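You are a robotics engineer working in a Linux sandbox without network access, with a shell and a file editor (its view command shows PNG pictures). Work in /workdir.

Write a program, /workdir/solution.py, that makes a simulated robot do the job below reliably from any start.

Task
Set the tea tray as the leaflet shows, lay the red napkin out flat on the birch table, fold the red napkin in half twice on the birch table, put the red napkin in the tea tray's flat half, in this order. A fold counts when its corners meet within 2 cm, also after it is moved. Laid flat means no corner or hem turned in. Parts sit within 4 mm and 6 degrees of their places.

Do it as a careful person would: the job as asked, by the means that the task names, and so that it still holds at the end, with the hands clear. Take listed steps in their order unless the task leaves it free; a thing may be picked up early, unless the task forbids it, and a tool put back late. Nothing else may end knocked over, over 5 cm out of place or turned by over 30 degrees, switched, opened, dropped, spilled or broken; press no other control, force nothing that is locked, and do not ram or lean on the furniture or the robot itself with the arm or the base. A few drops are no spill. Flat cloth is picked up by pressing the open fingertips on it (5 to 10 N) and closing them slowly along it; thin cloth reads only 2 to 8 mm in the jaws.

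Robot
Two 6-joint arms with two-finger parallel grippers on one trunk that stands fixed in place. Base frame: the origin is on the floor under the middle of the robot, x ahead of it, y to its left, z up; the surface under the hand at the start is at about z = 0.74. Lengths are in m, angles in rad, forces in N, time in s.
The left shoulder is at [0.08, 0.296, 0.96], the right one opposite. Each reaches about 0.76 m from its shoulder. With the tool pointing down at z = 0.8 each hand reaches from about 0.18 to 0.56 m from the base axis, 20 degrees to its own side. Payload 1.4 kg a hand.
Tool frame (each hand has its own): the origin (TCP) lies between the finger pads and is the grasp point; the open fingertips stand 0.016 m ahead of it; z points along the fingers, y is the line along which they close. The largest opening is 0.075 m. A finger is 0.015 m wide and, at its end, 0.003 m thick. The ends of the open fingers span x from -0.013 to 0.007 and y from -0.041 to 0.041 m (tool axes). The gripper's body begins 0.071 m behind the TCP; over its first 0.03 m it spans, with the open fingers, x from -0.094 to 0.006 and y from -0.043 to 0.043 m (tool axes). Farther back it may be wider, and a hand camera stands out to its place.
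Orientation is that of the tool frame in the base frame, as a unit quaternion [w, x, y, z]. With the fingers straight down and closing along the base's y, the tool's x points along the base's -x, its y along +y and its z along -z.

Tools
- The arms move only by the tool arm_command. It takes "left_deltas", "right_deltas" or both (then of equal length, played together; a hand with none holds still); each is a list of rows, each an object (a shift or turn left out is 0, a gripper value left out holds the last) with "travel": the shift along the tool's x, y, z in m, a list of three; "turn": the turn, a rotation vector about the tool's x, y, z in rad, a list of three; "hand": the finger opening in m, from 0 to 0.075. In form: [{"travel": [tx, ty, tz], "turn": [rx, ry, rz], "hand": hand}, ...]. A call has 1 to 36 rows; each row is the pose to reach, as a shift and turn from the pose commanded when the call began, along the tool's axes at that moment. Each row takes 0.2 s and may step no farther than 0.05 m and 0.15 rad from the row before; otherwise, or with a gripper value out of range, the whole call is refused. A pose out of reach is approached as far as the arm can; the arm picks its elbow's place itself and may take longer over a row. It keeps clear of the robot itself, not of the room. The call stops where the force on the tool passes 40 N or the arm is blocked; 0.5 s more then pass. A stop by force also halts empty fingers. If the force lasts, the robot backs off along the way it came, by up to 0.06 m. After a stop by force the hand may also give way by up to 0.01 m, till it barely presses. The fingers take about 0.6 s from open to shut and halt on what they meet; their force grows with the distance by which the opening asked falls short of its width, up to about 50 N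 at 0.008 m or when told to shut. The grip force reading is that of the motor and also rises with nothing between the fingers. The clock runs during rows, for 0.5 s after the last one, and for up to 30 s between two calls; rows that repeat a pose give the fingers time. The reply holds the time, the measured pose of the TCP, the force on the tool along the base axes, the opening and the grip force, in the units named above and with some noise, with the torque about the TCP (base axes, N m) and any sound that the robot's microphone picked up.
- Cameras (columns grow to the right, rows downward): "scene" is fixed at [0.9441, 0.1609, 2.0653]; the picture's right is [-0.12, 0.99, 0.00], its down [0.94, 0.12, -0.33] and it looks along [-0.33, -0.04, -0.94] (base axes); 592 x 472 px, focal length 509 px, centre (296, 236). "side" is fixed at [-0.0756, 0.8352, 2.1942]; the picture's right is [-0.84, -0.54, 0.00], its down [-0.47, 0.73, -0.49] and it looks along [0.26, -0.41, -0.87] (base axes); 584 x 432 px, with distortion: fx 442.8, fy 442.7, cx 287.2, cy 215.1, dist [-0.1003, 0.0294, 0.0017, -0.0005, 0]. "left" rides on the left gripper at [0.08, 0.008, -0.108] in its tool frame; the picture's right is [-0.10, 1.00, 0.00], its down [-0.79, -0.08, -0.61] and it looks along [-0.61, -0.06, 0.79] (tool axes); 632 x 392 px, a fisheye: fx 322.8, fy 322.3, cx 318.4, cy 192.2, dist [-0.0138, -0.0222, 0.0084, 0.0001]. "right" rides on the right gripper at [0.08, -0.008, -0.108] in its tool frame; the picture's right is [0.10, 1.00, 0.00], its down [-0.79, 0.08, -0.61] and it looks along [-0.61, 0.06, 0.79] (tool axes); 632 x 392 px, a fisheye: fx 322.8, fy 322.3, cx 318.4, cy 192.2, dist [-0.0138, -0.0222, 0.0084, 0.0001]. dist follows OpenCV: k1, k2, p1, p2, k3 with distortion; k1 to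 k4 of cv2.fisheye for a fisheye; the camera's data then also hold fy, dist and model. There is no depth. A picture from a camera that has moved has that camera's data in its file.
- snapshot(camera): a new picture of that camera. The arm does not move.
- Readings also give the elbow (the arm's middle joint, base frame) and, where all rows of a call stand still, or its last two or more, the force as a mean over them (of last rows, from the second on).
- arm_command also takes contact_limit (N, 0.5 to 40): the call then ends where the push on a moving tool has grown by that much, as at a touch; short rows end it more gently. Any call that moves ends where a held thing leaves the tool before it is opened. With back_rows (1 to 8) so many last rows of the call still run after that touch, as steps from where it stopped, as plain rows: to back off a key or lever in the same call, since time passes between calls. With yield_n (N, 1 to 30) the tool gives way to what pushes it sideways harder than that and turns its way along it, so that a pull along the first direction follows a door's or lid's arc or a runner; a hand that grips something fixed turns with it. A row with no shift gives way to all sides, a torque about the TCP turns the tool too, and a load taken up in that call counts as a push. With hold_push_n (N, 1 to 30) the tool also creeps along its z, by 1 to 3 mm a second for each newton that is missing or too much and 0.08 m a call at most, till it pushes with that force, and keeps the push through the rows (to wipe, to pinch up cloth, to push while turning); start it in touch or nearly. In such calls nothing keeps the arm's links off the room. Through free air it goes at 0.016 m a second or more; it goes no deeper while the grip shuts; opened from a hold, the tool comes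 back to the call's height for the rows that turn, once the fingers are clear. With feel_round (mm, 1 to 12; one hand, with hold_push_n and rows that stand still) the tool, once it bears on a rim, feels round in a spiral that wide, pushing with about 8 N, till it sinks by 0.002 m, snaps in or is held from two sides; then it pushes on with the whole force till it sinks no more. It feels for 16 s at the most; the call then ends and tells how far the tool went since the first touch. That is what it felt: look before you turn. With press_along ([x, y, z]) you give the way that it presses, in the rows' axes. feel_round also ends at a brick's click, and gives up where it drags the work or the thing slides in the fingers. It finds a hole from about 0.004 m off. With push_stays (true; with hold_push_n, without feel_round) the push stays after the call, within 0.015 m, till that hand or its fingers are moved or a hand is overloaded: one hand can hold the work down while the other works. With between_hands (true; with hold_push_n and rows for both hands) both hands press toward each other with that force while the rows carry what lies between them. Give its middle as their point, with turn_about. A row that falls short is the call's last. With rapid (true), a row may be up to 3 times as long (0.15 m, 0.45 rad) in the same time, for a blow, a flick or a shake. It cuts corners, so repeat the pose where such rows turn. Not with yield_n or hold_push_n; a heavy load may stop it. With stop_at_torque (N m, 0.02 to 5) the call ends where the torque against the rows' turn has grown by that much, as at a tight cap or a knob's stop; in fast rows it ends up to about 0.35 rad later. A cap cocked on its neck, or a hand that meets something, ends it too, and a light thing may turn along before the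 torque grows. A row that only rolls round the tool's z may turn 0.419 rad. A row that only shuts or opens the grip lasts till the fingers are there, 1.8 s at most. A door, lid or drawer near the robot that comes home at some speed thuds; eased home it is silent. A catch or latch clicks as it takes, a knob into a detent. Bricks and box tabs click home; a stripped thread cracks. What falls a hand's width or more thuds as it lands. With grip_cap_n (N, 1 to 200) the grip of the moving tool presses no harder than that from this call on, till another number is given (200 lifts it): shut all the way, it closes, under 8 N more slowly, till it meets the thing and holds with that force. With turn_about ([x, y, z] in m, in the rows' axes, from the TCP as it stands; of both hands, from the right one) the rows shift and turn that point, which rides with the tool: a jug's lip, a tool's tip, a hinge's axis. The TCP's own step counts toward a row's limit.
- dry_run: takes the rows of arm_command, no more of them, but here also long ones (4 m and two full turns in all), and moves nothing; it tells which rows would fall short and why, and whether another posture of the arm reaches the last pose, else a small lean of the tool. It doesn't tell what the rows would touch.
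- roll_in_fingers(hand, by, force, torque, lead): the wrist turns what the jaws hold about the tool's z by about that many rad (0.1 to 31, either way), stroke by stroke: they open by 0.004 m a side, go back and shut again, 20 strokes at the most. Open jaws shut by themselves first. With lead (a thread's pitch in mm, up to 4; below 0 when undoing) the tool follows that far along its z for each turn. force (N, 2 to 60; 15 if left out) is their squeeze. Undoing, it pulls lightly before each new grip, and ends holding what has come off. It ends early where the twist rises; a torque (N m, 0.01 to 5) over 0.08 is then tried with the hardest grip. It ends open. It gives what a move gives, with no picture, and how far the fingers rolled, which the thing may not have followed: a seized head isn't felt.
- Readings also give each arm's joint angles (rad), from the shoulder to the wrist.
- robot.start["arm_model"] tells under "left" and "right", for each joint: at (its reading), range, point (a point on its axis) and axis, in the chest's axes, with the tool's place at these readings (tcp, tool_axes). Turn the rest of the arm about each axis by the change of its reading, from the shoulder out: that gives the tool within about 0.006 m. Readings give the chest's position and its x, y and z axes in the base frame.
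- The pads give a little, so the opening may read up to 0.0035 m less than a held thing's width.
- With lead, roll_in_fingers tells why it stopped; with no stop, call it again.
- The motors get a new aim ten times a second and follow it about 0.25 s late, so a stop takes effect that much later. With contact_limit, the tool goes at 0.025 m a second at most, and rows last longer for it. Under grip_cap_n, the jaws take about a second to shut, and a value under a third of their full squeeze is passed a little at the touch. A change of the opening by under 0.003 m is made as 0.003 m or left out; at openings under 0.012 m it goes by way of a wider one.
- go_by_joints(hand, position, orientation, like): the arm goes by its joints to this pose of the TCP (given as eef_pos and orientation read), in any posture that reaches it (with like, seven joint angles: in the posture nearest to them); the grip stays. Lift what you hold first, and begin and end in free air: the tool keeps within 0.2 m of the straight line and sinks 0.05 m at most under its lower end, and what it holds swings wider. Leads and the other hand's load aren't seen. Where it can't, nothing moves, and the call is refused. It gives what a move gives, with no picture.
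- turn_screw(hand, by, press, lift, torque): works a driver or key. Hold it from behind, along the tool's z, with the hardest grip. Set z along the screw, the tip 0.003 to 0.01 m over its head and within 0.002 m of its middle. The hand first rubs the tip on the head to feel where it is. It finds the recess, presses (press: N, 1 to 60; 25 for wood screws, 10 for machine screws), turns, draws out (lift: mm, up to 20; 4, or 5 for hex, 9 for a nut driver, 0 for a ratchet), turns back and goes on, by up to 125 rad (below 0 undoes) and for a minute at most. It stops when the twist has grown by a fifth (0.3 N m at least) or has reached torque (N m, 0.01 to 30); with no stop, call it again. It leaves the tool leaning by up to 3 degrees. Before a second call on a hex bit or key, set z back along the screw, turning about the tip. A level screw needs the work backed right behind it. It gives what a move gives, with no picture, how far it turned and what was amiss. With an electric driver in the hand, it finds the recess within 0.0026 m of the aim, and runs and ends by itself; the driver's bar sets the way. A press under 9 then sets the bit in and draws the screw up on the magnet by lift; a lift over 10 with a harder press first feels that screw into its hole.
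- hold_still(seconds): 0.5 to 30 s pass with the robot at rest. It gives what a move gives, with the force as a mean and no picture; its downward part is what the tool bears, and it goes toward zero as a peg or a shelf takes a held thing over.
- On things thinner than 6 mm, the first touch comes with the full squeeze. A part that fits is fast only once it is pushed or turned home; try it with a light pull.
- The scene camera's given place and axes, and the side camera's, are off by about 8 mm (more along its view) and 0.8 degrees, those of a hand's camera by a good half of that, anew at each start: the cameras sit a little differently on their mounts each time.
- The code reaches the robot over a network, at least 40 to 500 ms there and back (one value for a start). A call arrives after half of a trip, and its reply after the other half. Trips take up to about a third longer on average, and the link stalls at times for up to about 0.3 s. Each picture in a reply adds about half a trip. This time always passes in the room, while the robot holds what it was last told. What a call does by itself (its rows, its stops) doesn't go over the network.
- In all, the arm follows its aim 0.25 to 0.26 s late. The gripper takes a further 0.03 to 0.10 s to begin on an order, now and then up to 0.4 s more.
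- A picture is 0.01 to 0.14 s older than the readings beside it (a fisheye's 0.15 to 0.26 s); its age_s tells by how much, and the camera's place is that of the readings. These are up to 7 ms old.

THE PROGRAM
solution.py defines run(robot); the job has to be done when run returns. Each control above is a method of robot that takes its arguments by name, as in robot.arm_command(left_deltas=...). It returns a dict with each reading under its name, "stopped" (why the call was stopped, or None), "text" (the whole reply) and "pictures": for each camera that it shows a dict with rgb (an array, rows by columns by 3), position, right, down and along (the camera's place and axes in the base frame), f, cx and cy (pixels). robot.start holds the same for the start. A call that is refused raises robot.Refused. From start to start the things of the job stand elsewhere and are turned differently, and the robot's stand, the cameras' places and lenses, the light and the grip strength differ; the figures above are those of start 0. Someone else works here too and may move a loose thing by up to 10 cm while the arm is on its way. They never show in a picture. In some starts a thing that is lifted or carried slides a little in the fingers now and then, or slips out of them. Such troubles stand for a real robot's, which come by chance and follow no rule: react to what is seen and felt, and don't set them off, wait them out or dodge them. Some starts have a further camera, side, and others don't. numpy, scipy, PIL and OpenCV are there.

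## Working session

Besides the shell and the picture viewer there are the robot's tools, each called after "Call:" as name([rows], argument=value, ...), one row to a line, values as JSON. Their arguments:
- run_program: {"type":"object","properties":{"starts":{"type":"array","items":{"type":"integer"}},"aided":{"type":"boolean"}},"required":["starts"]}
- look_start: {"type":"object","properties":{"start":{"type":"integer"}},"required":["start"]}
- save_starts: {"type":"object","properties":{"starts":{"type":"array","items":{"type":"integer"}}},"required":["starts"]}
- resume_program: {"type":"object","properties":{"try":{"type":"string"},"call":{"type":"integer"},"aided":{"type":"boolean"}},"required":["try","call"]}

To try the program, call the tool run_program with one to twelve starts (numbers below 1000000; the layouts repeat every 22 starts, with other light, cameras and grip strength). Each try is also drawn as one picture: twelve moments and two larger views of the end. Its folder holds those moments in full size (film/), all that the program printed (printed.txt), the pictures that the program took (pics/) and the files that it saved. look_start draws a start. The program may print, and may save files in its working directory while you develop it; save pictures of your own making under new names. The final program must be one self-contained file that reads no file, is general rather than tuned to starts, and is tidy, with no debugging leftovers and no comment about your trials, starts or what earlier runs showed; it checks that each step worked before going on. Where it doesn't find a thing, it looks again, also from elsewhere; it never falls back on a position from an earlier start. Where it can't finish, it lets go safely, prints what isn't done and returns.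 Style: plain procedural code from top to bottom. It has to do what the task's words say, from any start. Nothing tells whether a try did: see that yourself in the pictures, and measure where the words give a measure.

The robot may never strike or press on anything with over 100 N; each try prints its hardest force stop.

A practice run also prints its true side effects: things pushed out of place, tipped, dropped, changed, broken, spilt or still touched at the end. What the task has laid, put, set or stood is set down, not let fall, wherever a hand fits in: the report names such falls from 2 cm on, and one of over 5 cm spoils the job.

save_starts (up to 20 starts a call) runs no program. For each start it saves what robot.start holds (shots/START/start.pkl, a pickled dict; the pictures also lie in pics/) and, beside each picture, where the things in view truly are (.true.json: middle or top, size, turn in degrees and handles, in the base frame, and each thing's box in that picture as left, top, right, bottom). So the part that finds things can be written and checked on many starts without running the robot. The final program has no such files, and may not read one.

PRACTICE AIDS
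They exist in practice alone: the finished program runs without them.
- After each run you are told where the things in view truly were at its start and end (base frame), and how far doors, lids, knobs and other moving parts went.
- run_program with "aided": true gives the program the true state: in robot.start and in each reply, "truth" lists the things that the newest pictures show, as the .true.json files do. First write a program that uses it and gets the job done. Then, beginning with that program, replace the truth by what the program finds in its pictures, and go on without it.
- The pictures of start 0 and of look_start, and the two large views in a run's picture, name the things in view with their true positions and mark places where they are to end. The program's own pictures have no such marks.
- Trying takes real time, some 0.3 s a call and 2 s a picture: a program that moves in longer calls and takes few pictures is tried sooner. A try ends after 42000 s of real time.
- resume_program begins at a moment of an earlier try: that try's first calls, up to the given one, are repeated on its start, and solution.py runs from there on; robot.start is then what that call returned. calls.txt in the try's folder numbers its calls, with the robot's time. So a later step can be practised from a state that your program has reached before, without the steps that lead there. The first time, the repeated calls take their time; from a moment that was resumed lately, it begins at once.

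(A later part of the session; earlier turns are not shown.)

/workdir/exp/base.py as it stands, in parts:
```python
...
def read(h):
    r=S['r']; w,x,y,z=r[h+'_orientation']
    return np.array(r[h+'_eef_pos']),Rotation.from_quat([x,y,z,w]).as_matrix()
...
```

```bash
cd /workdir && cat src/h_fold.py src/z_run.py
```

```text
# ---------------------------------------------------------------- folding

BITE = 0.018                               # a pleat reaches this far up between the fingers
HANG = SIDE / 2 - BITE                     # how far the hems hang below the fingertips
HEM_INSET = 0.011                          # a fold's crease is pinched this far from its end
RIDGE = 0.061                              # for the second fold, the first crease's middle is lifted this high
DRAG = 0.016                               # and drawn this far away from the hems;
RIDGE_INSET = 0.039                        # the ridge is taken this far from them,
RIDGE_OPENING = 0.068                      # from this opening,
RIDGE_SLOPE = 18 * DEG                     # where it falls by this much
RIDGE_BITE = 0.038                         # and reaches this far up between the fingers
TWO_LAYERS = 0.0017                        # a pleat of two layers reads thicker than this,
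WHOLE_RIDGE = 0.0023                       # their ridge thicker than this,
JAMMED = 0.005                             # and one whose top stands crosswise in the fingers thicker than this
SPREAD = 0.006                             # the hands part by this much to keep the ridge taut


def lifted_to(far, early=0):
    """Steps that lift cloth by its crease and carry it to `far` from where it is to end; it has come the share `early`
    of that way as it leaves the table."""
    shares, rises = (0, early, 0.25, 0.5, 0.75, 1), (0.4, 0.8, 1, 1, 1, 1)
    return [(share, share * far, rise * (HANG + 0.035)) for share, rise in zip(shares, rises)]


def first_fold_places(w):
    """Ways to lay the first fold: the crease is drawn toward the robot's left, and some way on so that no hem stays
    rolled under. Each is (worth, the crease's middle, the direction across it, steps)."""
    descent = np.array([(1, 1, 1), (1, 0.76, 0.84), (1, 0.5, 0.58), (1, 0.25, 0.28), (1, 0.09, 0.06), (1, 0, 0)])
    places = []
    for ahead, aside, across in grid((0.08, 0.02), (0.09, 0.03), (15 * DEG, 15 * DEG)) + (0.16, -0.25, -60 * DEG):
        middle = table_spot(w, ahead, aside)
        things, edges = free_room(w, rim_of(middle + 0.04 * toward(across), across, (SIDE / 4 + 0.04, SIDE / 2)))
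        if things > 0.005 and edges > -0.07:
            line = {"left": middle - (SIDE / 4 - 0.011) * toward(across),
                    "right": middle + (SIDE / 4 - RIDGE_INSET) * toward(across)}
            _, _, marks, faults = ridge_grips(w, line)
            worth = 1.5 * np.max(np.where(marks > 0, marks, -1) - faults)
            worth += 0.5 * aside - 5 * max(0, 0.025 - things) - 3 * max(0, 0.01 - edges)
            places += [(worth + 6 * far, middle - (SIDE / 4 - BITE) * toward(across), across,
                        lifted_to(far) + list(descent * (1, far, HANG))) for far in (0.2, 0.24)]
    return places


def crease_frame(middle, across, level=0.0, tip_over=0.0):
    """The frame of a held crease: x across it, y along it to the left hand; `tip_over` points the fingers back."""
    return pose(np.r_[middle, TABLE_Z + level], rot(across * UP) @ rot((0, tip_over, 0)))


def frame_of(line):
    return crease_frame((line["left"] + line["right"]) / 2, bearing(line["left"] - line["right"]) - np.pi / 2)


def ridge_grips(w, line):
    """Each hand's ways to take the second crease, leaning away from the other; the right one then swings to bring the
    ridge level. Returns the poses that take it, those that hold it (in its frame), and each pair's mark and fault."""
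    reach, taking, holding, faults = np.linalg.norm(line["left"] - line["right"]) / 2, {}, {}, []
    for hand, side, shares, spread in (("left", 1, [0], 0), ("right", -1, [1, 0.5, 0], SPREAD)):
        ways = [(lean * DEG, share, flip) for lean in (20, 25, 30, 35, 40, 44, 48) for share in shares for flip in (1, -1)]
        before, holding[hand] = (np.array([fingertips((0, side * (reach + held * spread)), -side * flip * np.pi / 2,
                                                      flip * (lean - held * share * RIDGE_SLOPE), -TABLE_Z)
                                           for lean, share, flip in ways]) for held in (0, 1))
        taking[hand] = frame_of(line) @ before
        faults.append([0.5 * abs(lean - 40 * DEG) + shares[0] - share for lean, share, _ in ways])
    marks = [np.minimum.outer(*(pose_marks(w, hand, taking[hand]) for hand in HANDS)), apart_marks(w, taking),
             apart_marks(w, {hand: frame_of(line) @ holding[hand] for hand in HANDS})]
    return taking, holding, np.min(marks, 0), np.add.outer(*faults)


def second_fold_ways(w, first):
    """Ways to carry the second crease from its `first` frame: it is drawn up over the table's near edge, which sweeps
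    all four layers back. Each is a worth and the frames on the way."""
    ways, start = [], bearing(first[:2, 0])
    for ahead, aside, across in grid((0.03, 0.015), (0.06, 0.03), (15 * DEG, 15 * DEG)) + (0.15, -0.24, 15 * DEG):
        crease = table_spot(w, ahead, aside)
        things, edges = free_room(w, rim_of(crease - (SIDE / 4 - BITE) * toward(across), across, (SIDE / 4, SIDE / 4)))
        behind = min(0.045 + SIDE / 4 * np.sin(across), table_spot(w, 0, aside)[0] - PLATE[0] - 0.022)
        far = (ahead + behind) / np.cos(across)
        if things > 0.01 and behind > 0.02 + SIDE / 4 * np.sin(across):
            worth = 2 * aside - across - 10 * max(0, 0.005 - edges) - 5 * max(0, 0.04 - things)
            corner = crease + turned((0.01, 0.055), across)
            worth += np.clip(taking_mark(w, {"left": corner}, across + 135 * DEG), -1.5, 0.4)
            steps = lifted_to(far, 0.1) + [(1, far, HANG - 0.03), (1, far / 2 + 0.01, HANG / 2)]
            steps += [(1, 0.02, 0.028), (1, 0, 0.008)]
            for hanging, lying in np.array([(10, 10), (25, 10), (40, 10), (25, 25), (40, 25), (-5, -5)]) * DEG:
                frames = [crease_frame(first[:2, 3] + share * (crease - first[:2, 3]) - back * toward(across),
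                                       start + share * wrapped(across - start), up,
                                       share * lying + back / far * (hanging - lying)) for share, back, up in steps]
                ways.append((worth - 0.5 * abs(lying - 10 * DEG) - 0.2 * abs(hanging - lying), np.array(frames)))
    return sorted(ways, key=lambda way: -way[0])


def middle_line(middles, first, inset):
    """The hands' spots on the line from the middle of a side to the middle of the opposite one."""
    left, right = middles[first], middles[first - 2]
    along = unit(left - right)
    return {"left": left - inset[0] * along, "right": right + inset[1] * along}


def trail_of(route):
    """The direction in which cloth trails at the end of a route."""
    return unit(tip_of(route[-2])[:2] - tip_of(route[-1])[:2])


def lay_crease(w, routes, lag=0):
    """Lay a held crease down with both halves trailing, and let go."""
    carry(w, routes, 0.1, lag)
    w["trail"] = trail_of(routes["left"])
    shot(w, "laid", HANDS)  #DBG
    let_down(w, HANDS)
    withdraw(w, HANDS, 0.015)


def plan_first_fold(w, middles):
    """The best way to fold the napkin by two of its hems' middles, twisting it only if need be: a mark and the routes."""
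    places, best = first_fold_places(w), (0, None)
    for stiffness, first in product((12, 3), range(4)):
        spots = middle_line(middles, first, (HEM_INSET, HEM_INSET))
        along, fault = spots["left"] - spots["right"], int(stiffness < 12)
        closing, reach = bearing(along) - np.pi / 2, np.linalg.norm(along) / 2
        choices = [(worth - fault, crease_spots(middle, across, reach), {hand: across for hand in HANDS},
                    wrapped(across - closing), toward(across), tipped(across, 35 * DEG), steps)
                   for worth, middle, across, steps in places if worth - fault + 1 > best[0]]
        plan = plan_carry(w, spots, {hand: closing for hand in HANDS}, choices, (30, 30, stiffness, 2))
        best = max(best, plan, key=lambda plan: plan[0])
    return best


def make_handy(w, red, outline):
    """Slide and turn the flat napkin to where it is easiest to fold."""
    middle, square = table_spot(w, SIDE / 2 + 0.012, MIDDLE + 0.045), toward(np.arange(4) * np.pi / 2) * SIDE / 2
    angle = max(w["places"]["table"][2] + np.array([0, 8, 14]) * DEG,
                key=lambda angle: plan_first_fold(w, middle + turned(square, angle))[0])
    shift_napkin(w, red, outline, middle, wrapped(angle - bearing(sides_of(four_corners(outline))[0]), np.pi / 2))


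def first_fold(w, red, outline):
    """Fold the flat napkin by the middles of two opposite hems. True if it was lifted."""
    for _ in range(3):
        mark, routes = plan_first_fold(w, side_middles(outline))
        print("  fold", round(mark, 2), routes and describe(routes))  #DBG
        if routes:
            taken = take_cloth(w, red, routes, 8, smooth=True, eased=True)
            if taken:
                lay_crease(w, routes, 0.012)
            return taken
        make_handy(w, red, outline)
        red, outline = see_napkin(w)
        if not is_flat(outline, True):
            break
    return False


def see_folded(w):
    """The map of the folded napkin and its outline, with the corners that hang over the table's near edge filled in."""
    red, outline = see_napkin(w)
    seen = outline[table_coords(w, outline)[:, 0] > 0.006]
    corners = four_corners(seen)
    corners = np.roll(corners, -table_coords(w, corners)[:, 0].argmin(), 0)
    ahead = table_coords(w, corners)[:, 0]
    if len(seen) < len(outline) and (ahead[0] < -0.008 or ahead[1::2].min() < 0.014):
        for index in np.flatnonzero(ahead[1::2] < 0.014) * 2 + 1:
            side = corners[index] - corners[2]
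            corners[index] = corners[2] + unit(side) * max(np.linalg.norm(side), SIDE / (1 + (np.linalg.norm(side) < 0.2)))
        corners[0] = corners[1] + corners[3] - corners[2]
        whole = evenly_spaced(corners[[0, 1, 2, 3, 0]])
        points = np.vstack([seen, whole[table_coords(w, whole)[:, 0] <= 0.006]])
        outline = evenly_spaced(points[np.argsort(bearing(points - points.mean(0)))])
    return red, outline


def creased_side(w, outline):
    """Which side of the folded napkin is the crease that the hands last held."""
    middles = side_middles(outline)
    return np.argmin(unit(middles - middles.mean(0)) @ w["trail"])


def plan_second_fold(w, line, least=0):
    """The best way to take the second crease at the hands' spots and to lay it down: a mark and the routes.

    If there is none with marks over `least`, a tighter one is taken.
    """
    (taking, holding, grip_marks, faults), best = ridge_grips(w, line), (-np.inf, None)
    for worth, frames in second_fold_ways(w, frame_of(line)):
        if worth + 0.5 <= best[0]:
            break
        poses = {hand: frames @ holding[hand][:, None] for hand in HANDS}
        poses["right"][:, :-2, 2, 3] -= RIDGE_BITE - BITE
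        poses["right"][:, -2:, :2, 3] -= (RIDGE_BITE - BITE) * unit(frames[-1, :2, 0])
        marks = [pose_marks(w, hand, poses[hand].reshape(-1, 4, 4)).reshape(-1, len(frames)).min(1) for hand in HANDS]
        marks = np.minimum(np.minimum.outer(*marks), grip_marks)
        worths = worth + np.where(marks > least, np.minimum(marks, 0.5) + 3 * np.minimum(marks, 0), -np.inf) - faults
        for step in range(len(frames)):
            if worths.max() > best[0]:
                worths[apart_marks(w, {hand: poses[hand][:, step] for hand in HANDS}) < -0.25] = -np.inf
        if worths.max() > best[0]:
            picks = np.unravel_index(worths.argmax(), worths.shape)
            best = (worths.max(), {hand: [taking[hand][pick], *poses[hand][pick]] for hand, pick in zip(HANDS, picks)})
    return best if best[1] or least else plan_second_fold(w, line, -1)


def regrip(w, hand, by):
    """Loosen the fingers round a standing pleat, move them along it and shut them again."""
    set_grip(w, hand, 0.014)
    move(w, hand, shifted(aim(w, hand), by), speed=0.03, rest=1)
    for _ in range(2):
        set_grip(w, hand, 0, 1)
    print("  regrip", opening(w, hand))  #DBG


def close_on_ridge(w, ridge):
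    """Shut the right hand on the ridge. If its top stands crosswise and keeps the fingers apart, so that the inner layer
    would drop out, shut them again from a slant, which tips it over."""
    tip, outward = tip_of(ridge), bearing(w["trail"]) + np.pi / 2
    for slant in np.array([0, 20, 35, 10]) * DEG:
        if slant:
            set_grip(w, "right", 0.04, 4)
        frame = pose(tip + 0.015 * slant * UP, rot(tipped(outward, slant))) @ shifted(ridge, -tip)
        move(w, "right", frame, speed=0.03, rest=2)
        for width in (0.022, 0.01, 0, 0):
            play(w, {"right": [frame]}, {"right": width})
        shot(w, "took", ["right"])  #DBG
        if opening(w, "right") < JAMMED:
            return


def take_ridge(w, left, right):
    """Lift the crease with the left hand and close the right one on the ridge; if it holds only one layer, draw the
    ridge up farther and try again. `left` and `right` are the hands' poses on the flat cloth. True if it is held."""
    along = unit(tip_of(right) - tip_of(left))
    for more in (0, 0.012, 0.024):
        move(w, "left", shifted(left, (RIDGE + more / 3) * UP + (0.008 - DRAG - more) * along), speed=0.05, rest=2)
        shot(w, "ridge", ["right"])  #DBG
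        ridge = shifted(right, 0.007 * UP - (0.008 + DRAG + more) * along)
        move(w, "right", shifted(ridge, 0.03 * UP + 0.01 * along), shifted(ridge, 0.004 * UP), speed=0.05)
        set_grip(w, "right", 0.045)
        settle(w, ["right"])
        close_on_ridge(w, ridge)
        if opening(w, "right") > WHOLE_RIDGE:
            return True
        if not has_cloth(w, "right"):
            break
        set_grip(w, "right", RIDGE_OPENING, 4)
        move(w, "right", shifted(ridge, 0.04 * UP + 0.02 * along), speed=0.05)
    return False


def put_crease_back(w, pressed, along):
    """Lower the lifted crease, far enough from the hems for the cloth to lie flat, and spread its pleat again."""
    withdraw(w, ["right"])
    frame, width = pressed["left"]
    unpinch(w, {"left": (shifted(frame, ((tip_of(aim(w, "left")) - tip_of(frame)) @ along - 0.016) * along), width)})
    withdraw(w, ["left"])


def second_fold(w, red, outline, inset, width):
    """Fold the halved napkin across. Fingers pressed on its open side would take up the top layer only, so the left
    hand takes a pleat of that `width` in the middle of the crease, `inset` from it, and lifts it; the right one takes
    the ridge that this raises in both layers.

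    True if the left hand closed on nothing.
    """
    line = middle_line(side_middles(outline), creased_side(w, outline), (inset, RIDGE_INSET))
    mark, routes = plan_second_fold(w, line)
    print("  fold", round(mark, 2), routes and describe(routes))  #DBG
    targets = routes and hover(w, {hand: route[0] for hand, route in routes.items()}, red, width, True)
    if not targets:
        return False
    left, right = (targets[hand] for hand in HANDS)
    along = unit(tip_of(right) - tip_of(left))
    move(w, "right", shifted(right, 0.06 * UP + 0.03 * along), speed=0.08, grip=RIDGE_OPENING)
    pressed = pinch(w, {"left": left}, 9)
    for _ in range(2):
        if has_cloth(w, "left") and opening(w, "left") < TWO_LAYERS:
            regrip(w, "left", -0.007 * along - 0.001 * UP)
            left = shifted(left, -0.007 * along)
    if not has_cloth(w, "left"):
        withdraw(w, HANDS)
        return True
    if take_ridge(w, left, right):
        spare = apart(left, targets["left"])[0]
        routes["left"] = [shifted(own, spare * unit(tip_of(own) - tip_of(other))) for own, other in zip(*routes.values())]
        lay_crease(w, routes)
    else:
        put_crease_back(w, pressed, along)
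    return False


# ---------------------------------------------------------------- putting the napkin in the tray

CORNER_INSET = 0.014                       # the folded napkin is taken this far from its closed corner
INTO_TRAY = [(0, 0, 0.035), (0.3, 0.08, 0.07), (1, 0.27, 0.07), (1, 0.2, 0.07), (1, 0.1, 0.05), (1, 0.03, 0.02), (1, 0, 0)]


def tray_places(w, inward):
    """Ways to draw the folded napkin by its closed corner over the tray's near right corner into the flat half."""
    tray = w["places"]["tray"]
    trail, places = tray[2] - 135 * DEG, []
    for margin in (0.024, 0.031, 0.038, 0.044, 0.05, 0.056):
        corner = apply(on_table(tray), (TRAY_INSIDE[0] - margin, INSERT_EDGE - min(margin, 0.038), 0))[:2]
        for tilt in np.array([0, 15, 23, 30, 36]) * DEG:
            places.append((-20 * margin - 0.3 * tilt, {"left": corner + CORNER_INSET * toward(trail)},
                           {"left": trail + np.pi / 2}, wrapped(trail - inward), toward(trail),
                           tipped(trail + np.pi / 2, tilt), INTO_TRAY))
    return places


def closed_corner(w, corners):
    """Which corner of the twice folded napkin is the middle of the cloth."""
    return np.argmin(unit(corners - corners.mean(0)) @ turned(w["trail"], np.pi / 4))


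def plan_to_tray(w, corner, inward):
    """The best way to draw the napkin into the tray by a corner, taken askew only if need be: a mark and the route."""
    for strictness in (8, 2, 0.5):
        mark, routes = plan_carry(w, {"left": corner + CORNER_INSET * toward(inward)}, {"left": inward + np.pi / 2},
                                  tray_places(w, inward), (strictness, 0, 0.4 * strictness, 0.05), TRAY_FLOOR + 0.005)
        if routes:
            break
    return mark, routes


def draw_into_tray(w, red, outline):
    """Squeeze the folded napkin's closed corner, which holds all four layers, and draw it into the tray."""
    corners = four_corners(outline)
    closed = closed_corner(w, corners)
    mark, routes = plan_to_tray(w, corners[closed], bearing(corners[closed - 2] - corners[closed]))
    print("  to tray", round(mark, 2), routes and describe(routes))  #DBG
    if routes and take_cloth(w, red, routes, 5, OPEN, True):
        shot(w, "taken", ["left"])  #DBG
        carry(w, routes, 0.08)
        shot(w, "laid", ["left"])  #DBG
        withdraw(w, ["left"], 0.035)


# ---------------------------------------------------------------- the job

STEPS = ("set the tea tray", "lay the napkin flat", "fold it in half", "fold it in half again", "put it in the tray")


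def is_folded(outline, folds, short, long, bent):
    """Whether an outline is that of the napkin after so many folds: four sides, none too `short`, `long` or `bent`."""
    corners = four_corners(outline)
    spare = np.sort(np.linalg.norm(sides_of(corners), axis=1)) - np.array([0.5, 0.5, 1 / folds, 1 / folds]) * SIDE
    return -short < spare.min() and spare.max() < long and np.abs(beyond(corners, outline)).max() < bent


def is_in_tray(w, outline):
    ahead, aside = turned(outline - w["places"]["tray"][:2], -w["places"]["tray"][2]).T
    return max(np.abs(ahead).max() - TRAY_INSIDE[0], aside.max() - INSERT_EDGE, -aside.min() - TRAY_INSIDE[1]) < 0.012


def open_half(w, red, outline):
    """Lay the halved napkin out again by the corners of its top layer. False if they couldn't be taken."""
    near, far = np.roll(four_corners(outline), -creased_side(w, outline), 0)[2:]
    along, best = unit(far - near), (-1.5, None)
    for inset, askew in product((0.045, 0.07, 0.095), np.array([-45, 0, 45, 90]) * DEG):
        spots = np.array([near + 0.045 * along, far - inset * along]) + 0.04 * turned(along, np.pi / 2)
        mark, routes = plan_lay(w, spots, [bearing(along) + askew] * 2)
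        best = max(best, (mark - 8 * inset, routes), key=lambda plan: plan[0])
    print("  open", round(best[0], 2), best[1] and describe(best[1]))  #DBG
    return bool(best[1]) and lay_by_hem(w, red, best[1])


def open_again(w, red, outline):
    """Undo folds that came out badly, by the top layer on the side away from the last crease."""
    for tries in range(4):
        area, middle = area_of(outline) / SIDE ** 2, outline.mean(0)
        if area > 0.65 or area > 0.4 and tries < 2 and open_half(w, red, outline):
            return
        corner = outline[np.argmax(unit(outline - middle) @ turned(w["trail"], np.pi / 4))]
        if (area <= 0.4 or tries > 1) and shake_out(w, red, (middle + corner) / 2):
            return
        red, outline = see_folded(w)


def fold_once(w):
    """Lay the napkin flat and fold it in half. Returns its map and its outline."""
    for leeway in np.linspace(1, 2, 5):
        w["steps done"] = 1
        red, outline = lay_flat(w)
        w["steps done"] = 2
        if first_fold(w, red, outline):
            red, outline = see_folded(w)
            tell(w, "fold1", outline)  #DBG
            if is_folded(outline, 1, 0.028 * leeway, 0.02 * leeway, 0.0115 * leeway):
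                w["steps done"] = 3
                return red, outline
            print("BAD first fold")  #DBG
            open_again(w, red, outline)
    raise RuntimeError("the napkin could not be folded in half")


def fold_again(w, red, outline):
    """Fold the halved napkin across. Returns its map and its outline."""
    inset = HEM_INSET
    for width in (PINCH, PINCH + 0.01, OPEN, PINCH, OPEN):
        inset += 0.004 * second_fold(w, red, outline, inset, width)
        red, outline = see_folded(w)
        tell(w, "fold2", outline)  #DBG
        if not is_folded(outline, 1, 0.04, 0.02, 0.02):
            break
    return red, outline


def fold_twice(w):
    """Lay the napkin flat and fold it in half twice."""
    for last in (False, False, True):
        red, outline = fold_again(w, *fold_once(w))
        if is_folded(outline, 2, 0.025, 0.02, 0.016):
            w["steps done"] = 4
            return
        print("BAD second fold")  #DBG
        if not last:
            open_again(w, red, outline)
    raise RuntimeError("the napkin could not be folded a second time")


def check_tray(w):
    """Look at the tray again, and at the uppermost parts in it."""
    place, share = search_tray(take(w, w["fixed"][0]), w["places"]["tray"])
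    print("  tray", place - w["places"]["tray"], share)  #DBG
    if share > 0.5 and np.linalg.norm(place - w["places"]["tray"]) > 0.015:
        move_tray(w, place)
    covered = [part.get("on") for part in PARTS.values()]
    doubtful = [name for name in PARTS if name not in covered]
    for target in calibration_poses(w)["left"][4:]:
        if doubtful and travel(w, "left", target):
            view, parts = look(w, "left"), w["parts"]
            doubtful = [name for name in doubtful if not see_seated(dict(w, parts=dict(parts)), view, name)]
    park(w)
    if doubtful:
        print("Not done: the " + " and the ".join(doubtful) + " no longer seem to sit right in the tray.")


def put_in_tray(w):
    red, outline = see_folded(w)
    for _ in range(4):
        draw_into_tray(w, red, outline)
        red, outline = see_folded(w)
        tell(w, "tray", outline)  #DBG
        if not is_folded(outline, 2, 0.06, 0.04, 0.03):
            raise RuntimeError("the napkin came unfolded on its way to the tray")
        if is_in_tray(w, outline):
            return
    raise RuntimeError("the napkin could not be brought into the tray's flat half")


def empty_hands(w):
    """Set down whatever the hands hold, and take them out of the way."""
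    settle(w)
    for hand in HANDS:
        if hand in w["held"]:
            put_aside(w, hand)
        elif has_cloth(w, hand):
            here = aim(w, hand)
            move(w, hand, shifted(here, (TABLE_Z + 0.02 - tip_of(here)[2]) * UP), speed=0.05, contact_limit=8)
            withdraw(w, [hand])
    park(w)


def run(robot):
    w = make_world(robot)
    try:
        set_tray(w, calibrate(w))
        fold_twice(w)
        check_tray(w)
        put_in_tray(w)
    except Exception as trouble:
        traceback.print_exc(file=sys.stdout)  #DBG
        print(f"Stopped: {trouble}. Not done: {', '.join(STEPS[w['steps done']:])}.")
        try:
            empty_hands(w)
        except robot.Refused as refusal:
            print(f"The hands could not be taken out of the way: {refusal}")
```

```bash
cd /workdir && for s in 483 492; do echo == $s; awk '/FOLD1/{c++} c==1' runs/146_start$s/dbg.txt | grep -v "look\|above\|press\|CHECK\|cloth shift" | head -42 | cut -c1-200; done
```

```text
== 483
FOLD1 10:309 20:320 21:11 30:10 31:307 32:318 [154. 315. 152. 314.] 3 0.5
  fold 0.07 {'l': [(-59, 40), (-90, 41)], 'r': [(-239, 35), (90, 20)]}
  fresh red 0.0
  !! 624 976.6 ['right hand out of reach, approached as far as the arm can: row 6 (row 6: joint 4 at its end (1 is at the shoulder); short by 0.004 m and 0.017 rad)']
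  !! 626 983.5 ["right hand out of reach, approached as far as the arm can: row 5 (row 5: the arm can't take that pose from this posture; short by 0.042 m and 0.087 rad)"]
  !! 628 985.9 ["right hand out of reach, approached as far as the arm can: row 1 (row 1: the arm can't take that pose from this posture; short by 0.007 m and 0.0 rad)"]
SHOT 631 fold2 t 992 open 0.53 top 13 sides [310, 11, 319, 11] diag [321, 308] z [2, 2, 1, 1] w [745, 751]
FOLD2 10:309 20:320 21:11 30:10 31:307 32:318 [154. 315. 152. 314.] 3 0.5
  fold 0.07 {'l': [(-59, 40), (-90, 41)], 'r': [(-239, 35), (90, 20)]}
  fresh red 0.0
  !! 642 1015.8 ['right hand out of reach, approached as far as the arm can: row 2 (row 2: joint 4 at its end (1 is at the shoulder); short by 0.006 m and 0.035 rad)']
  !! 644 1022.6 ['right hand out of reach, approached as far as the arm can: row 4 (row 4: joint 4 at its end (1 is at the shoulder); short by 0.032 m and 0.07 rad)']
  !! 646 1025.2 ['right hand out of reach, approached as far as the arm can: row 1 (row 1: joint 4 at its end (1 is at the shoulder); short by 0.007 m and 0.0 rad)']
SHOT 649 fold2 t 1032 open 0.53 top 13 sides [310, 11, 319, 11] diag [321, 308] z [2, 2, 1, 1] w [745, 751]
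FOLD2 10:309 20:320 21:11 30:10 31:307 32:318 [154. 315. 152. 314.] 3 0.5
  fold 0.07 {'l': [(-59, 40), (-90, 41)], 'r': [(-239, 35), (90, 20)]}
  fresh red 0.0
  !! 663 1059.0 ['right hand out of reach, approached as far as the arm can: row 1 (row 1: joint 4 at its end (1 is at the shoulder); short by 0.009 m and 0.0 rad)']
  pinch {'l': (0.0032, array([ 3.6, -5.1,  2.1]))}
SHOT 677 ridge t 1088 open 0.34 top 81 sides [241, 11, 256, 26] diag [251, 246] z [2, 2, 1, 1] w [32, 680]
SHOT 686 took t 1105 open 0.32 top 83 sides [224, 8, 233, 25] diag [231, 226] z [2, 2, 1, 1] w [32, 43]
SHOT 688 hang t 1111 open 0.11 top 194 sides [72, 12, 18, 63] diag [78, 20] z [61, 30, 22, 21] w [32, 41]
SHOT 691 laid t 1116 open 0.22 top 53 sides [50, 7, 19, 56] diag [56, 16] z [1, 2, 1, 1] w [35, 43]
  let down [np.float64(0.04), np.float64(0.04)]
SHOT 704 fold2 t 1135 open 0.25 top 45 sides [48, 7, 19, 53] diag [54, 15] z [1, 2, 1, 1] w [751, 748]
FOLD2 10:48 20:54 21:7 30:53 31:15 32:19 [136. 144. 162. 152.] 18 0.224
BAD second fold
  shake 1.0 {'l': [(30, 0), (30, 0)]}
  pinch {'l': (0.003, array([ 1.1, -3.2,  2. ]))}
SHOT 725 hang t 1168 open 0.11 top 327 sides [221, 8, 247, 35] diag [223, 246] z [101, 309, 309, 71] w [30, 748]
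SHOT 733 flat t 1183 open 0.24 top 48 sides [234, 9, 195, 73] diag [242, 186] z [10, 15, 14, 1] w [751, 748]
FLAT [] 0.215 [208.  81. 166. 169.] [ 9.  3.  7. 16.] 16 far flat False
  slide 0.62 {'r': [(75, 0), (75, 0)]} {'r': [[0.2, -0.29], [0.08, -0.49]]}
SHOT 748 flat t 1216 open 0.31 top 42 sides [301, 14, 305, 91] diag [308, 295] z [1, 8, 9, 1] w [751, 745]
FLAT ['spread'] 0.275 [313. 137. 183. 139.] [24. 15.  5.  1.] 18 far flat False
  slide 0.42 {'l': [(-60, 30), (-60, 30)], 'r': [(-15, 20), (-15, 20)]} {'l': [[0.14, -0.35], [0.03, -0.24], [0.12, -0.24]], 'r': [[0.13, -0.45], [0.02, -0.41], [0.11, -0.41]]}
SHOT 766 flat t 1254 open 0.3 top 40 sides [275, 22, 273, 100] diag [295, 251] z [13, 12, 12, 1] w [751, 751]
FLAT ['comb'] 0.273 [270. 120. 186. 146.] [12.  1.  5.  6.] 19 far flat False
  hem 0.19 [[0.13, -0.44], [0.04, -0.18]] 0.7 {'r': [(-65, 0), (89, 0)], 'l': [(-167, 0), (-91, 0)]}
  hem 0.06 [[0.01, -0.19], [0.04, -0.44]] 0.99 {'l': [(-121, 0), (-91, 0)], 'r': [(-256, 10), (89, 10)]}
  hem 0.05 [[0.04, -0.18], [0.04, -0.44]] 0.94 {'l': [(-121, 0), (-91, 0)], 'r': [(-76, 20), (-91, 20)]}
  hem 0.03 [[0.02, -0.28], [0.04, -0.44]] 1.0 {'l': [(4, 0), (-91, 0)], 'r': [(-256, 0), (89, 0)]}
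== 492
FOLD1 10:312 20:315 21:5 30:3 31:314 32:317 [158. 314. 132. 308.] 6 0.469
  fold 0.46 {'l': [(-69, 40), (-90, 41)], 'r': [(-249, 40), (90, 24)]}
  fresh red 0.0
  pinch {'l': (0.0019, array([ 2.1, -3.6,  1.5]))}
SHOT 584 ridge t 1054 open 0.38 top 82 sides [263, 12, 279, 6] diag [274, 269] z [2, 7, 1, 1] w [19, 680]
SHOT 593 took t 1073 open 0.37 top 83 sides [234, 14, 271, 28] diag [247, 259] z [1, 6, 1, 1] w [19, 19]
SHOT 597 ridge t 1080 open 0.36 top 86 sides [222, 14, 256, 23] diag [235, 244] z [1, 7, 1, 1] w [19, 676]
SHOT 606 took t 1102 open 0.35 top 87 sides [211, 13, 245, 24] diag [223, 233] z [1, 5, 1, 1] w [19, 19]
SHOT 610 ridge t 1109 open 0.35 top 89 sides [200, 14, 234, 23] diag [214, 220] z [2, 5, 1, 1] w [19, 680]
SHOT 619 took t 1127 open 0.32 top 90 sides [140, 26, 186, 23] diag [166, 161] z [1, 5, 1, 1] w [19, 19]
SHOT 636 fold2 t 1176 open 0.38 top 44 sides [212, 10, 237, 20] diag [220, 228] z [1, 6, 1, 1] w [749, 749]
FOLD2 10:211 20:220 21:10 30:19 31:228 32:236 [150. 235. 146. 265.] 22 0.37
BAD second fold
  shake 1.0 {'r': [(-45, 0), (-45, 0)]}
  pinch {'r': (0.0027, array([1.9, 4. , 1.1]))}
SHOT 657 hang t 1215 open 0.14 top 340 sides [163, 60, 147, 53] diag [196, 118] z [318, 161, 124, 266] w [749, 27]
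SHOT 665 flat t 1231 open 0.24 top 46 sides [119, 89, 107, 40] diag [139, 80] z [15, 2, 1, 6] w [749, 749]
FLAT [] 0.215 [228. 104. 202. 139.] [28. 51.  1. 27.] 34 far flat False
  slide 0.62 {'r': [(75, 0), (75, 0)]} {'r': [[0.13, -0.31], [0.08, -0.49]]}
SHOT 682 flat t 1270 open 0.24 top 46 sides [122, 92, 111, 41] diag [142, 83] z [14, 2, 1, 4] w [749, 749]
FLAT ['spread'] 0.216 [205. 102. 231. 157.] [ 5. 52.  1. 52.] 33 far flat False
  slide -inf {'l': [(-75, 48), (-75, 48)], 'r': [(75, 0), (75, 0)]} {'l': [[0.13, -0.34], [0.03, -0.2], [0.16, -0.2]], 'r': [[0.14, -0.37], [0.03, -0.3], [0.16, -0.3]]}
  slide 0.62 {'r': [(75, 0), (75, 0)]} {'r': [[0.03, -0.35], [0.08, -0.15]]}
SHOT 698 flat t 1307 open 0.24 top 49 sides [116, 95, 110, 35] diag [134, 87] z [27, 2, -16, 4] w [749, 749]
FLAT ['comb'] 0.228 [149. 255. 133. 147.] [ 2. 40. 19. 23.] 16 far flat False
Traceback (most recent call last):
  File "solution.py", line 2902, in run
    fold_twice(w)
    ~~~~~~~~~~^^^
  File "solution.py", line 2845, in fold_twice
    red, outline = fold_again(w, *fold_once(w))
                                  ~~~~~~~~~^^^
  File "solution.py", line 2817, in fold_once
    red, outline = lay_flat(w)
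                   ~~~~~~~~^^^
  File "solution.py", line 2435, in lay_flat
    raise RuntimeError("the napkin could not be laid flat")
RuntimeError: the napkin could not be laid flat
Stopped: the napkin could not be laid flat. Not done: lay the napkin flat, fold it in half, fold it in half again, put it in the tray.
```

```bash
cd /workdir && for s in 490; do echo == $s; awk '/FOLD1/{c++} c==1' runs/146_start$s/dbg.txt | grep -v "look\|above\|press\|CHECK\|cloth shift" | head -24 | cut -c1-200; done; for s in 479 481; do echo == $s; awk '/FLAT/{exit} 1' runs/146_start$s/dbg.txt | grep -v "look" | cut -c1-170 | awk '{k=substr($0,1,6)} /!!/{n++; if(n%3==1)print; next} 1' | head -70; done
```

```text
== 490
FOLD1 10:1 20:316 21:315 30:315 31:314 32:5 [155. 313. 155. 318.] 4 0.509
  fold 0.4 {'l': [(-56, 44), (-90, 45)], 'r': [(-236, 35), (90, 20)]}
  fresh red 0.0
  !! 828 1275.8 ['right hand out of reach, approached as far as the arm can: row 3 (row 3: joint 4 at its end (1 is at the shoulder); short by 0.006 m and 0.0 rad)']
  pinch {'l': (0.0022, array([ 1.3, -3.8,  2.1]))}
SHOT 842 ridge t 1294 open 0.4 top 79 sides [3, 255, 7, 262] diag [258, 259] z [1, 2, 6, 1] w [22, 686]
SHOT 851 took t 1311 open 0.32 top 80 sides [4, 196, 12, 207] diag [200, 203] z [1, 2, 5, 1] w [22, 27]
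SHOT 853 hang t 1316 open 0.08 top 205 sides [10, 31, 23, 22] diag [29, 30] z [48, 57, 59, 39] w [22, 27]
SHOT 856 laid t 1322 open 0.2 top 73 sides [8, 10, 24, 16] diag [17, 20] z [3, 4, 1, 4] w [22, 27]
  let down [np.float64(0.04), np.float64(0.04)]
SHOT 869 fold2 t 1340 open 0.27 top 19 sides [8, 11, 24, 16] diag [18, 19] z [2, 4, 1, 3] w [751, 751]
FOLD2 10:7 20:17 21:11 30:16 31:19 32:23 [160. 164. 153. 154.] 4 0.258
  tray [-0.0016  0.0001  0.0039] 0.8097014925373134
    seated? [ 0.9  0.3 -0.1] 3.9 0.76 ([0.664, 0.392, 0.791], 0)
    seated? [ 0.4  0.1 -1.9] 3.9 0.82 ([0.559, 0.434, 0.835], 0)
    seated? [1.5 0.3 0.6] 0.2 0.61 ([0.663, 0.471, 0.775], 0)
  to tray -0.06 {'l': [(36, 30), (28, 42)]}
  fresh red 0.08
  !! 899 1384.1 ['stopped in row 1 (left hand): the held thing left the tool; the commanded pose is now the measured one']
  pinch {'l': (0.0032, array([-0.2, -1. ,  0.9]))}
SHOT 905 taken t 1394 open 0.24 top 31 sides [8, 11, 24, 11] diag [18, 14] z [2, 4, 1, 3] w [32, 751]
SHOT 907 hang t 1399 open 0.19 top 102 sides [9, 13, 25, 11] diag [20, 15] z [7, 8, 1, 6] w [30, 751]
SHOT 909 laid t 1404 open 0.22 top 46 sides [13, 7, 22, 7] diag [18, 17] z [6, 8, 6, 6] w [30, 751]
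SHOT 915 tray t 1413 open 0.26 top 35 sides [13, 8, 21, 7] diag [18, 16] z [9, 11, 6, 8] w [751, 751]
== 479
table [ 0.642   0.1652 -0.0048] 0.75625
board [ 0.3231  0.3319 -0.0122] 0.7045454545454546
tray [ 0.5176  0.3322 -0.029 ] 0.9253731343283582
calibration [0.97 0.63 0.64 0.78 0.71 0.84 0.33 0.93 0.93 0.85 0.82 0.76 0.82 0.78 0.86 0.78] {'table': array([ 0.6302,  0.1692, -0.0025]), 'board': array([ 0.3153,  0.34
        0.0008,  0.0066, -0.0031]), 'right': array([-0.0052, -0.0003,  0.0104, -0.0037, -0.0061, -0.03  ,  0.0251,  0.0658,  0.0332, -0.0028, -0.0023, -0.0039,  0.0098, -
        0.0121,  0.005 , -0.0002]), 'scene': array([ 0.0021,  0.0035, -0.0168,  0.0075,  0.0042, -0.0012]), 'side': array([0., 0., 0., 0., 0., 0.])}
  found mint tea tin [0.348 0.274 0.777] [0.   0.01 1.  ] 0.83 ([0.348, 0.274, 0.778], 0)
  found tea cup [0.368 0.579 0.782] [ 0.31 -0.01  0.95] 0.69 ([0.369, 0.578, 0.781], 16)
  found cup lid [0.315 0.371 0.762] [-0.  0.  1.] 0.75 ([0.315, 0.37, 0.763], 0)
  found sugar pot lid [0.265 0.117 0.753] [-0.32 -0.01  0.95] 0.65 ([0.266, 0.117, 0.754], 21)
  found tea infuser [0.309 0.498 0.775] [-0. -0.  1.] 0.76 ([0.308, 0.497, 0.775], 0)
  found sugar pot [0.282 0.194 0.769] [0. 0. 1.] 0.62 ([0.283, 0.195, 0.77], 0)
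== mint tea tin 60.4
  plan mint tea tin [1. 1.] [20. -5.]
    loose [0.3495 0.2744 0.7762] 0.2 0.81 ([0.348, 0.274, 0.778], 0)
  plan mint tea tin [1. 1.] [20. -5.]
    sunk [-2.6 -1.3  0.1]
    loose [0.3493 0.2746 0.7765] 0.2 0.76 ([0.348, 0.274, 0.778], 0)
    sunk [1.  0.6 0. ]
    loose [0.3495 0.2744 0.7768] 0.7 0.85 ([0.348, 0.274, 0.778], 0)
    sunk [ 0.1  0.6 -0.1]
  gripped 0.0468 ([0.349, 0.274, 0.778], 0)
    held [12.3 -0.1 43.6] [-19.7  -0. ] [0.66 0.65 0.66]
    held [12.1 -0.4 43.6] [-19.6  -0. ] [0.72 0.66 0.69]
    held [12.1 -0.5 43.6] [-19.6  -0. ] [0.6  0.62 0.64]
    held [11.9 -0.4 43.6] [-19.6  -0. ] [0.67 0.68 0.69]
    held [11.7 -0.8 43.4] [-19.6  -0.1] [0.75 0.72 0.74]
    held [10.1 -0.5 46.6] [-17.5  -0.1] [0.44 0.57 0.71]
    held [10.2 -0.5 46.6] [-17.5  -0.1] [0.72 0.75 0.73]
    held [10.1 -0.8 46.5] [-17.5  -0.1] [0.74 0.74 0.73]
  over [ 4.9  5.  36.4] 3.1 ([0.57, 0.49, 0.812], 4)
    sunk [-2.8  1.9  3.5]
    held [10.  -0.8 46.4] [-17.5  -0.1] [0.72 0.73 0.72]
  over [-3.1  3.2 24.7] 0.2 ([0.564, 0.489, 0.801], 1)
    sunk [-0.8 -1.  -1.2]
    held [10.1 -0.7 46.4] [-17.5  -0.1] [0.68 0.67 0.62]
  over [-1.2 -1.3 12.4] 0.5 ([0.566, 0.485, 0.788], 1)
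    sunk [0.3 1.1 0. ]
    held [10.2 -0.7 46.4] [-17.5  -0.1] [0.69 0.7  0.69]
  over [ 0.1  0.9 14.3] 0.1 ([0.567, 0.487, 0.79], 1)
  !! 95 151.0 stopped in row 3 (left hand): th (contact)
    held [10.2 -0.7 46.5] [-17.5  -0.1] [0.69 0.69 0.69]
  over [ 1.8  1.5 13.7] 0.2 ([0.569, 0.488, 0.789], 2)
    held [10.4 -0.6 46.6] [-17.5  -0.1] [0.74 0.71 0.75]
  over [-4.6 -2.  29.4] 0.6 ([0.563, 0.484, 0.805], 1)
    sunk [-2.2 -2.1 -0.1]
    held [10.2 -0.5 46.4] [-17.6  -0.1] [0.71 0.76 0.72]
  over [-1.6 -2.3 22.5] 0.1 ([0.565, 0.484, 0.798], 1)
    sunk [-0.   0.2 -0.2]
    held [ 9.9 -0.7 46.3] [-17.6  -0.1] [0.76 0.73 0.74]
  over [-0.1  0.3 14.3] 0.2 ([0.567, 0.486, 0.79], 1)
    held [10.  -0.7 46.2] [-17.6  -0.1] [0.66 0.69 0.68]
  over [ 0.7  0.7 -0.4] 0.2 ([0.568, 0.487, 0.775], 1)
    seated? [ 0.   0.5 -0.3] 0.0 0.76 ([0.568, 0.487, 0.775], 0)
  SET ([0.568, 0.487, 0.775], 0)
== sugar pot 182.5
  plan sugar pot [0.91 0.97] [ 15. -70.]
    loose [0.283  0.1926 0.7698] 0.4 0.82 ([0.283, 0.195, 0.77], 0)
  plan sugar pot [0.91 0.97] [ 15. -71.]
    sunk [ 3.5  1.1 -3.9]
    loose [0.2828 0.1929 0.7703] 0.5 0.77 ([0.283, 0.195, 0.77], 0)
    sunk [-1.  -0.6 -0.4]
    loose [0.283  0.1929 0.7707] 0.6 0.78 ([0.283, 0.195, 0.77], 0)
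    sunk [-0.3 -0.1 -0.2]
  gripped 0.0412 ([0.283, 0.194, 0.77], 0)
    held [ 5.5  0.1 36.8] [-14.2  -0.2] [0.57 0.71 0.68]
    held [ 5.3 -0.  36.8] [-14.2  -0.2] [0.67 0.67 0.67]
    held [ 5.2  0.2 36.8] [-14.2  -0.2] [0.64 0.69 0.69]
    held [ 4.9  0.3 36.7] [-14.2  -0.2] [0.67 0.66 0.67]
    held [ 4.4 -0.  36.7] [-14.2  -0.2] [0.67 0.7  0.68]
== 481
table [0.6777 0.2187 0.0019] 0.99375
board [0.361  0.3892 0.012 ] 0.625
tray [0.5667 0.384  0.0183] 0.996268656716418
calibration [0.92 0.68 0.82 0.88 0.84 0.35 0.86 0.85 0.85 0.83 0.52 0.72 0.68 0.79 0.92 0.91] {'table': array([ 0.6733,  0.2217, -0.0011]), 'board': array([0.3581, 0.3922
       -0.0036, -0.0032,  0.0009]), 'right': array([-0.006 ,  0.0329, -0.0097,  0.0377, -0.006 , -0.0281,  0.0029,  0.0388, -0.0174, -0.0005, -0.0012, -0.0005,  0.0056, -
        0.0137, -0.003 , -0.002 ]), 'scene': array([ 0.0019, -0.002 , -0.0003,  0.0019,  0.001 ,  0.0032]), 'side': array([0., 0., 0., 0., 0., 0.])}
  found mint tea tin [0.379 0.325 0.778] [ 0. -0.  1.] 0.88 ([0.386, 0.323, 0.778], 0)
  found tea cup [0.385 0.626 0.785] [-0. -0.  1.] 0.63 ([0.392, 0.622, 0.784], 0)
  found cup lid [0.31  0.451 0.761] [-0.29  0.01  0.96] 0.76 ([0.317, 0.448, 0.761], 21)
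  found sugar pot lid [0.394 0.229 0.758] [ 0. -0.  1.] 0.66 ([0.403, 0.227, 0.757], 0)
  found tea infuser [0.339 0.533 0.777] [-0. -0.  1.] 0.69 ([0.347, 0.53, 0.775], 0)
  found sugar pot [0.3   0.316 0.766] [-0.24 -0.    0.97] 0.85 ([0.308, 0.314, 0.766], 15)
== mint tea tin 67.9
  plan mint tea tin [1. 1.] [35.  4.]
    loose [0.3805 0.3243 0.7774] 0.5 0.88 ([0.386, 0.323, 0.778], 0)
  plan mint tea tin [1. 1.] [35.  4.]
    sunk [-1.7 -2.   0.8]
    loose [0.3806 0.3242 0.7774] 0.6 0.88 ([0.386, 0.323, 0.778], 0)
    sunk [ 0.2 -0.  -0. ]
    loose [0.3804 0.3241 0.7779] 0.6 0.78 ([0.386, 0.323, 0.778], 0)
    sunk [-0.2  1.2 -0.9]
  gripped 0.0475 ([0.386, 0.323, 0.778], 0)
    held [20.1 -0.1 39.1] [-33.1  -0.2] [0.65 0.77 0.73]
    held [20.1 -0.3 39.2] [-33.1  -0.3] [0.76 0.77 0.76]
    held [19.9 -0.3 39.5] [-31.1   0.2] [0.47 0.59 0.69]
    held [20.1 -0.3 39.6] [-31.    0.2] [0.61 0.67 0.69]
    held [19.6 -0.5 40.2] [-30.2   0.5] [0.56 0.66 0.67]
    held [19.4 -0.8 40.2] [-30.1   0.5] [0.61 0.61 0.64]
    held [19.1 -0.5 40.4] [-30.2   0.5] [0.58 0.55 0.61]
    held [18.7 -0.7 40.3] [-30.1   0.5] [0.66 0.71 0.7 ]
  over [ 5.5 -1.4 41.2] 4.5 ([0.623, 0.524, 0.817], 5)
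    sunk [-1.4  2.3  4.1]
    held [19.2 -0.9 40.7] [-30.1   0.5] [0.63 0.64 0.64]
  over [-4.2  5.1 25.3] 0.8 ([0.615, 0.531, 0.801], 1)
    sunk [-1.2 -0.3 -1.1]
    held [19.  -0.8 40.6] [-30.1   0.5] [0.55 0.52 0.52 0.43]
  over [-1.   0.1 12.6] 0.2 ([0.618, 0.527, 0.788], 1)
    sunk [ 1.1 -0.4  0.8]
    held [19.  -0.7 40.7] [-30.1   0.5] [0.49 0.53 0.52 0.49]
  over [ 1.  -0.8 15.6] 0.3 ([0.62, 0.526, 0.791], 1)
    sunk [ 1.2 -1.2  0.5]
    held [19.  -0.5 40.9] [-30.1   0.5] [0.51 0.52 0.52 0.52]
  over [ 1.7 -1.6 14.5] 0.4 ([0.621, 0.525, 0.79], 1)
    sunk [-1.2  0.  -1.4]
    held [19.  -0.5 40.8] [-30.1   0.5] [0.55 0.53 0.54 0.46]
  over [-1.4  0.  12.5] 0.2 ([0.618, 0.527, 0.788], 0)
  !! 102 187.2 stopped in row 5 (left hand): th (contact)
    held [18.9 -0.8 40.7] [-30.    0.4] [0.54 0.59 0.53]
  over [-2.2 -0.   9.4] 0.3 ([0.617, 0.526, 0.785], 1)
    held [18.9 -0.4 40.5] [-30.1   0.5] [0.68 0.67 0.67]
  over [-5.4 -2.9 28.4] 1.6 ([0.614, 0.524, 0.804], 2)
    sunk [-2.6 -0.8  0.7]
    held [18.9 -0.4 40.3] [-30.1   0.4] [0.54 0.61 0.61]
  over [-3.2  1.6 23.7] 0.7 ([0.616, 0.528, 0.798], 2)
    sunk [0.8 0.7 0.2]
    held [18.7 -0.8 40.2] [-30.    0.4] [0.49 0.56 0.65]
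  over [ 1.   1.2 14.7] 0.3 ([0.62, 0.528, 0.789], 3)
    sunk [-0.6 -2.  -1.1]
    held [18.6 -0.5 40.2] [-30.    0.4] [0.48 0.56 0.6 ]
  over [-0.6 -1.9 13.1] 0.2 ([0.619, 0.525, 0.788], 3)
    sunk [-0.2  2.   0.2]
    held [18.  -0.2 40.8] [-28.5   0.3] [0.52 0.63 0.66]
  over [ 1.1  2.  14.5] 1.9 ([0.619, 0.528, 0.789], 3)
    sunk [0.3 0.2 0.4]
    held [18.2 -0.6 41.2] [-28.4   0.3] [0.64 0.63 0.68]
  over [-0.1 -0.2 14.9] 0.2 ([0.619, 0.527, 0.79], 1)
    held [18.  -0.4 41. ] [-28.4   0.3] [0.56 0.55 0.57]
  over [-0.6 -0.8 12.3] 0.2 ([0.619, 0.526, 0.787], 1)
    held [18.3 -0.3 41.1] [-28.2   0.3] [0.69 0.72 0.7 ]
  over [-2.6 -1.8 30.9] 0.5 ([0.617, 0.525, 0.806], 0)
```

```bash
cd /workdir && grep -n "^def " src/a_base.py | tr '\n' ' '; echo; python3 - <<'E'
import re
def show(f,*names):
    s=open('src/'+f).read()
    for n in names:
        m=re.search(r'^def %s\(.*?(?=^def |^# ---|\Z)'%n,s,re.S|re.M); print(m.group(0).rstrip()+'\n')
show('a_base.py','joint_room','play','move_hands','aim','hand_pose','rows_along')
show('d_parts.py','high_route')
E
```

```text
25:def unit(v): 30:def rot(v): 38:def rotvec(matrix): 42:def pose(position=(0, 0, 0), turn=np.eye(3)): 48:def small_motion(x): 52:def on_table(place): 57:def inverse(matrix): 61:def apply(matrix, points): 65:def shifted(matrix, by): 69:def tool(azimuth, lean): 74:def between(a, b, share): 79:def apart(a, b): 86:def forward(arm, q): 96:def make_arm(start, hand): 113:def solve_joints(arm, target): 136:def base_seat(arm, errors): 140:def correction(arm, errors, q): 148:def best_correction(w, hand, q): 153:def as_read(w, hand, target): 161:def rolled_back(arm, read): 168:def joint_room(w, hand, target): 177:def joints_now(w, hand): 181:def read_pose(w, hand): 186:def hand_pose(w, hand): 190:def opening(w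, hand): 196:def play(w, paths, grips=None, **options): 221:def aim(w, hand): 227:def rows_along(routes, speed): 240:def move_hands(w, routes, speed=0.2, grips=None, rest=0, **options): 246:def move(w, hand, *route, speed=0.2, grip=None, rest=0, **options): 250:def come_to_rest(w): 259:def sink_to(w, hand, target, **options): 269:def come_down(w, hand, target, grip=None): 276:def set_grip(w, hand, width, rows=2, **options): 280:def make_world(robot): 
def joint_room(w, hand, target):
    """How far the arm is from being stretched out and its joints from their ends (below 0: out of reach)."""
    arm, errors = w["arms"][hand], w["errors"][hand]
    q = solve_joints(arm, inverse(base_seat(arm, errors)) @ target)
    bend = q[..., 2] - arm["crank"] - max(errors[2], 0)
    ends = np.minimum(q - errors[:6] - arm["range"][:, 0], arm["range"][:, 1] - q + errors[:6]).min(-1)
    return np.minimum(ends, 0.98 - np.cos(np.maximum(bend, 0)) + np.minimum(bend, 0))

def play(w, paths, grips=None, **options):
    """Run rows of tool poses, one list per hand; `grips` holds an opening, or one per row. True if all ran."""
    count = max(len(path) for path in paths.values())
    for first in range(0, count, 36):
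        rows = {}
        for hand, path in paths.items():
            rows[hand + "_deltas"] = []
            origin = inverse(w["commanded"][hand])
            for index in range(first, min(first + 36, count)):
                w["commanded"][hand] = rolled_back(w["arms"][hand], as_read(w, hand, path[min(index, len(path) - 1)]))
                step = origin @ w["commanded"][hand]
                row = {"travel": step[:3, 3].tolist(), "turn": rotvec(step[:3, :3]).tolist()}
                if grips and hand in grips:
                    row["hand"] = float(np.clip(np.broadcast_to(grips[hand], count)[index], 0, OPEN))
                rows[hand + "_deltas"].append(row)
        w["reading"] = w["robot"].arm_command(**rows, **options)
        cut_short = bool(w["reading"]["stopped"]) or "out of reach" in w["reading"]["text"]
        if cut_short or "hold_push_n" in options:
            for hand in paths:
                w["commanded"][hand] = read_pose(w, hand)
        if cut_short:
            return False
    return True

def move_hands(w, routes, speed=0.2, grips=None, rest=0, **options):
    """Move one or both hands through their lists of poses."""
    paths = rows_along({hand: [aim(w, hand)] + list(route) for hand, route in routes.items()}, speed)
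    return play(w, {hand: path + path[-1:] * rest for hand, path in paths.items()}, grips, **options)

def aim(w, hand):
    """Where the tool has been told to be."""
    commanded = w["commanded"][hand]
    return best_correction(w, hand, solve_joints(w["arms"][hand], commanded)) @ commanded

def hand_pose(w, hand):
    return best_correction(w, hand, joints_now(w, hand)) @ read_pose(w, hand)

def rows_along(routes, speed):
    """Rows that lead each hand through its list of poses, in step, with a soft start and end."""
    legs = [max(max(apart(a, b)[0] / speed, apart(a, b)[1] / min(0.6, 5 * speed)) for a, b in pairs) + 1e-6
            for pairs in zip(*[zip(route, route[1:]) for route in routes.values()])]
    marks = np.r_[0, np.cumsum(legs)]
    count = int(np.ceil(marks[-1] / 0.2))
    pace = np.r_[0.5, np.ones(count - 1), 0.5] if count > 1 else np.ones(1)
    steps = np.interp(np.cumsum(pace) / pace.sum() * marks[-1], marks, np.arange(len(marks)))
    legs = np.minimum(steps.astype(int), len(legs) - 1)
    return {hand: [between(route[leg], route[leg + 1], step - leg) for step, leg in zip(steps, legs)]
            for hand, route in routes.items()}

def high_route(w, hand, target, level=TRAVEL_Z):
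    """Poses that lead up over all that stands on the table, across by the joints, and down to a pose."""
    corners = [shifted(end, UP * max(0, level - end[2, 3])) for end in (aim(w, hand), target)]
    for index, corner in enumerate(corners):
        drawn_back = [corner @ pose((0, 0, -back)) for back in np.arange(0, 0.1, 0.01)]
        corners[index] = max(drawn_back, key=lambda end: min(0.05, joint_room(w, hand, end)))
    across = [[shifted(step, share * UP * max(0, level - 0.02 - step[2, 3])) for share in (1, 0.7, 0.4, 0)]
              for step in by_joints(w, hand, corners, np.linspace(0, 1, 7))]
    return [max(steps, key=lambda step: min(0.02, joint_room(w, hand, step))) for steps in across] + [target]
```

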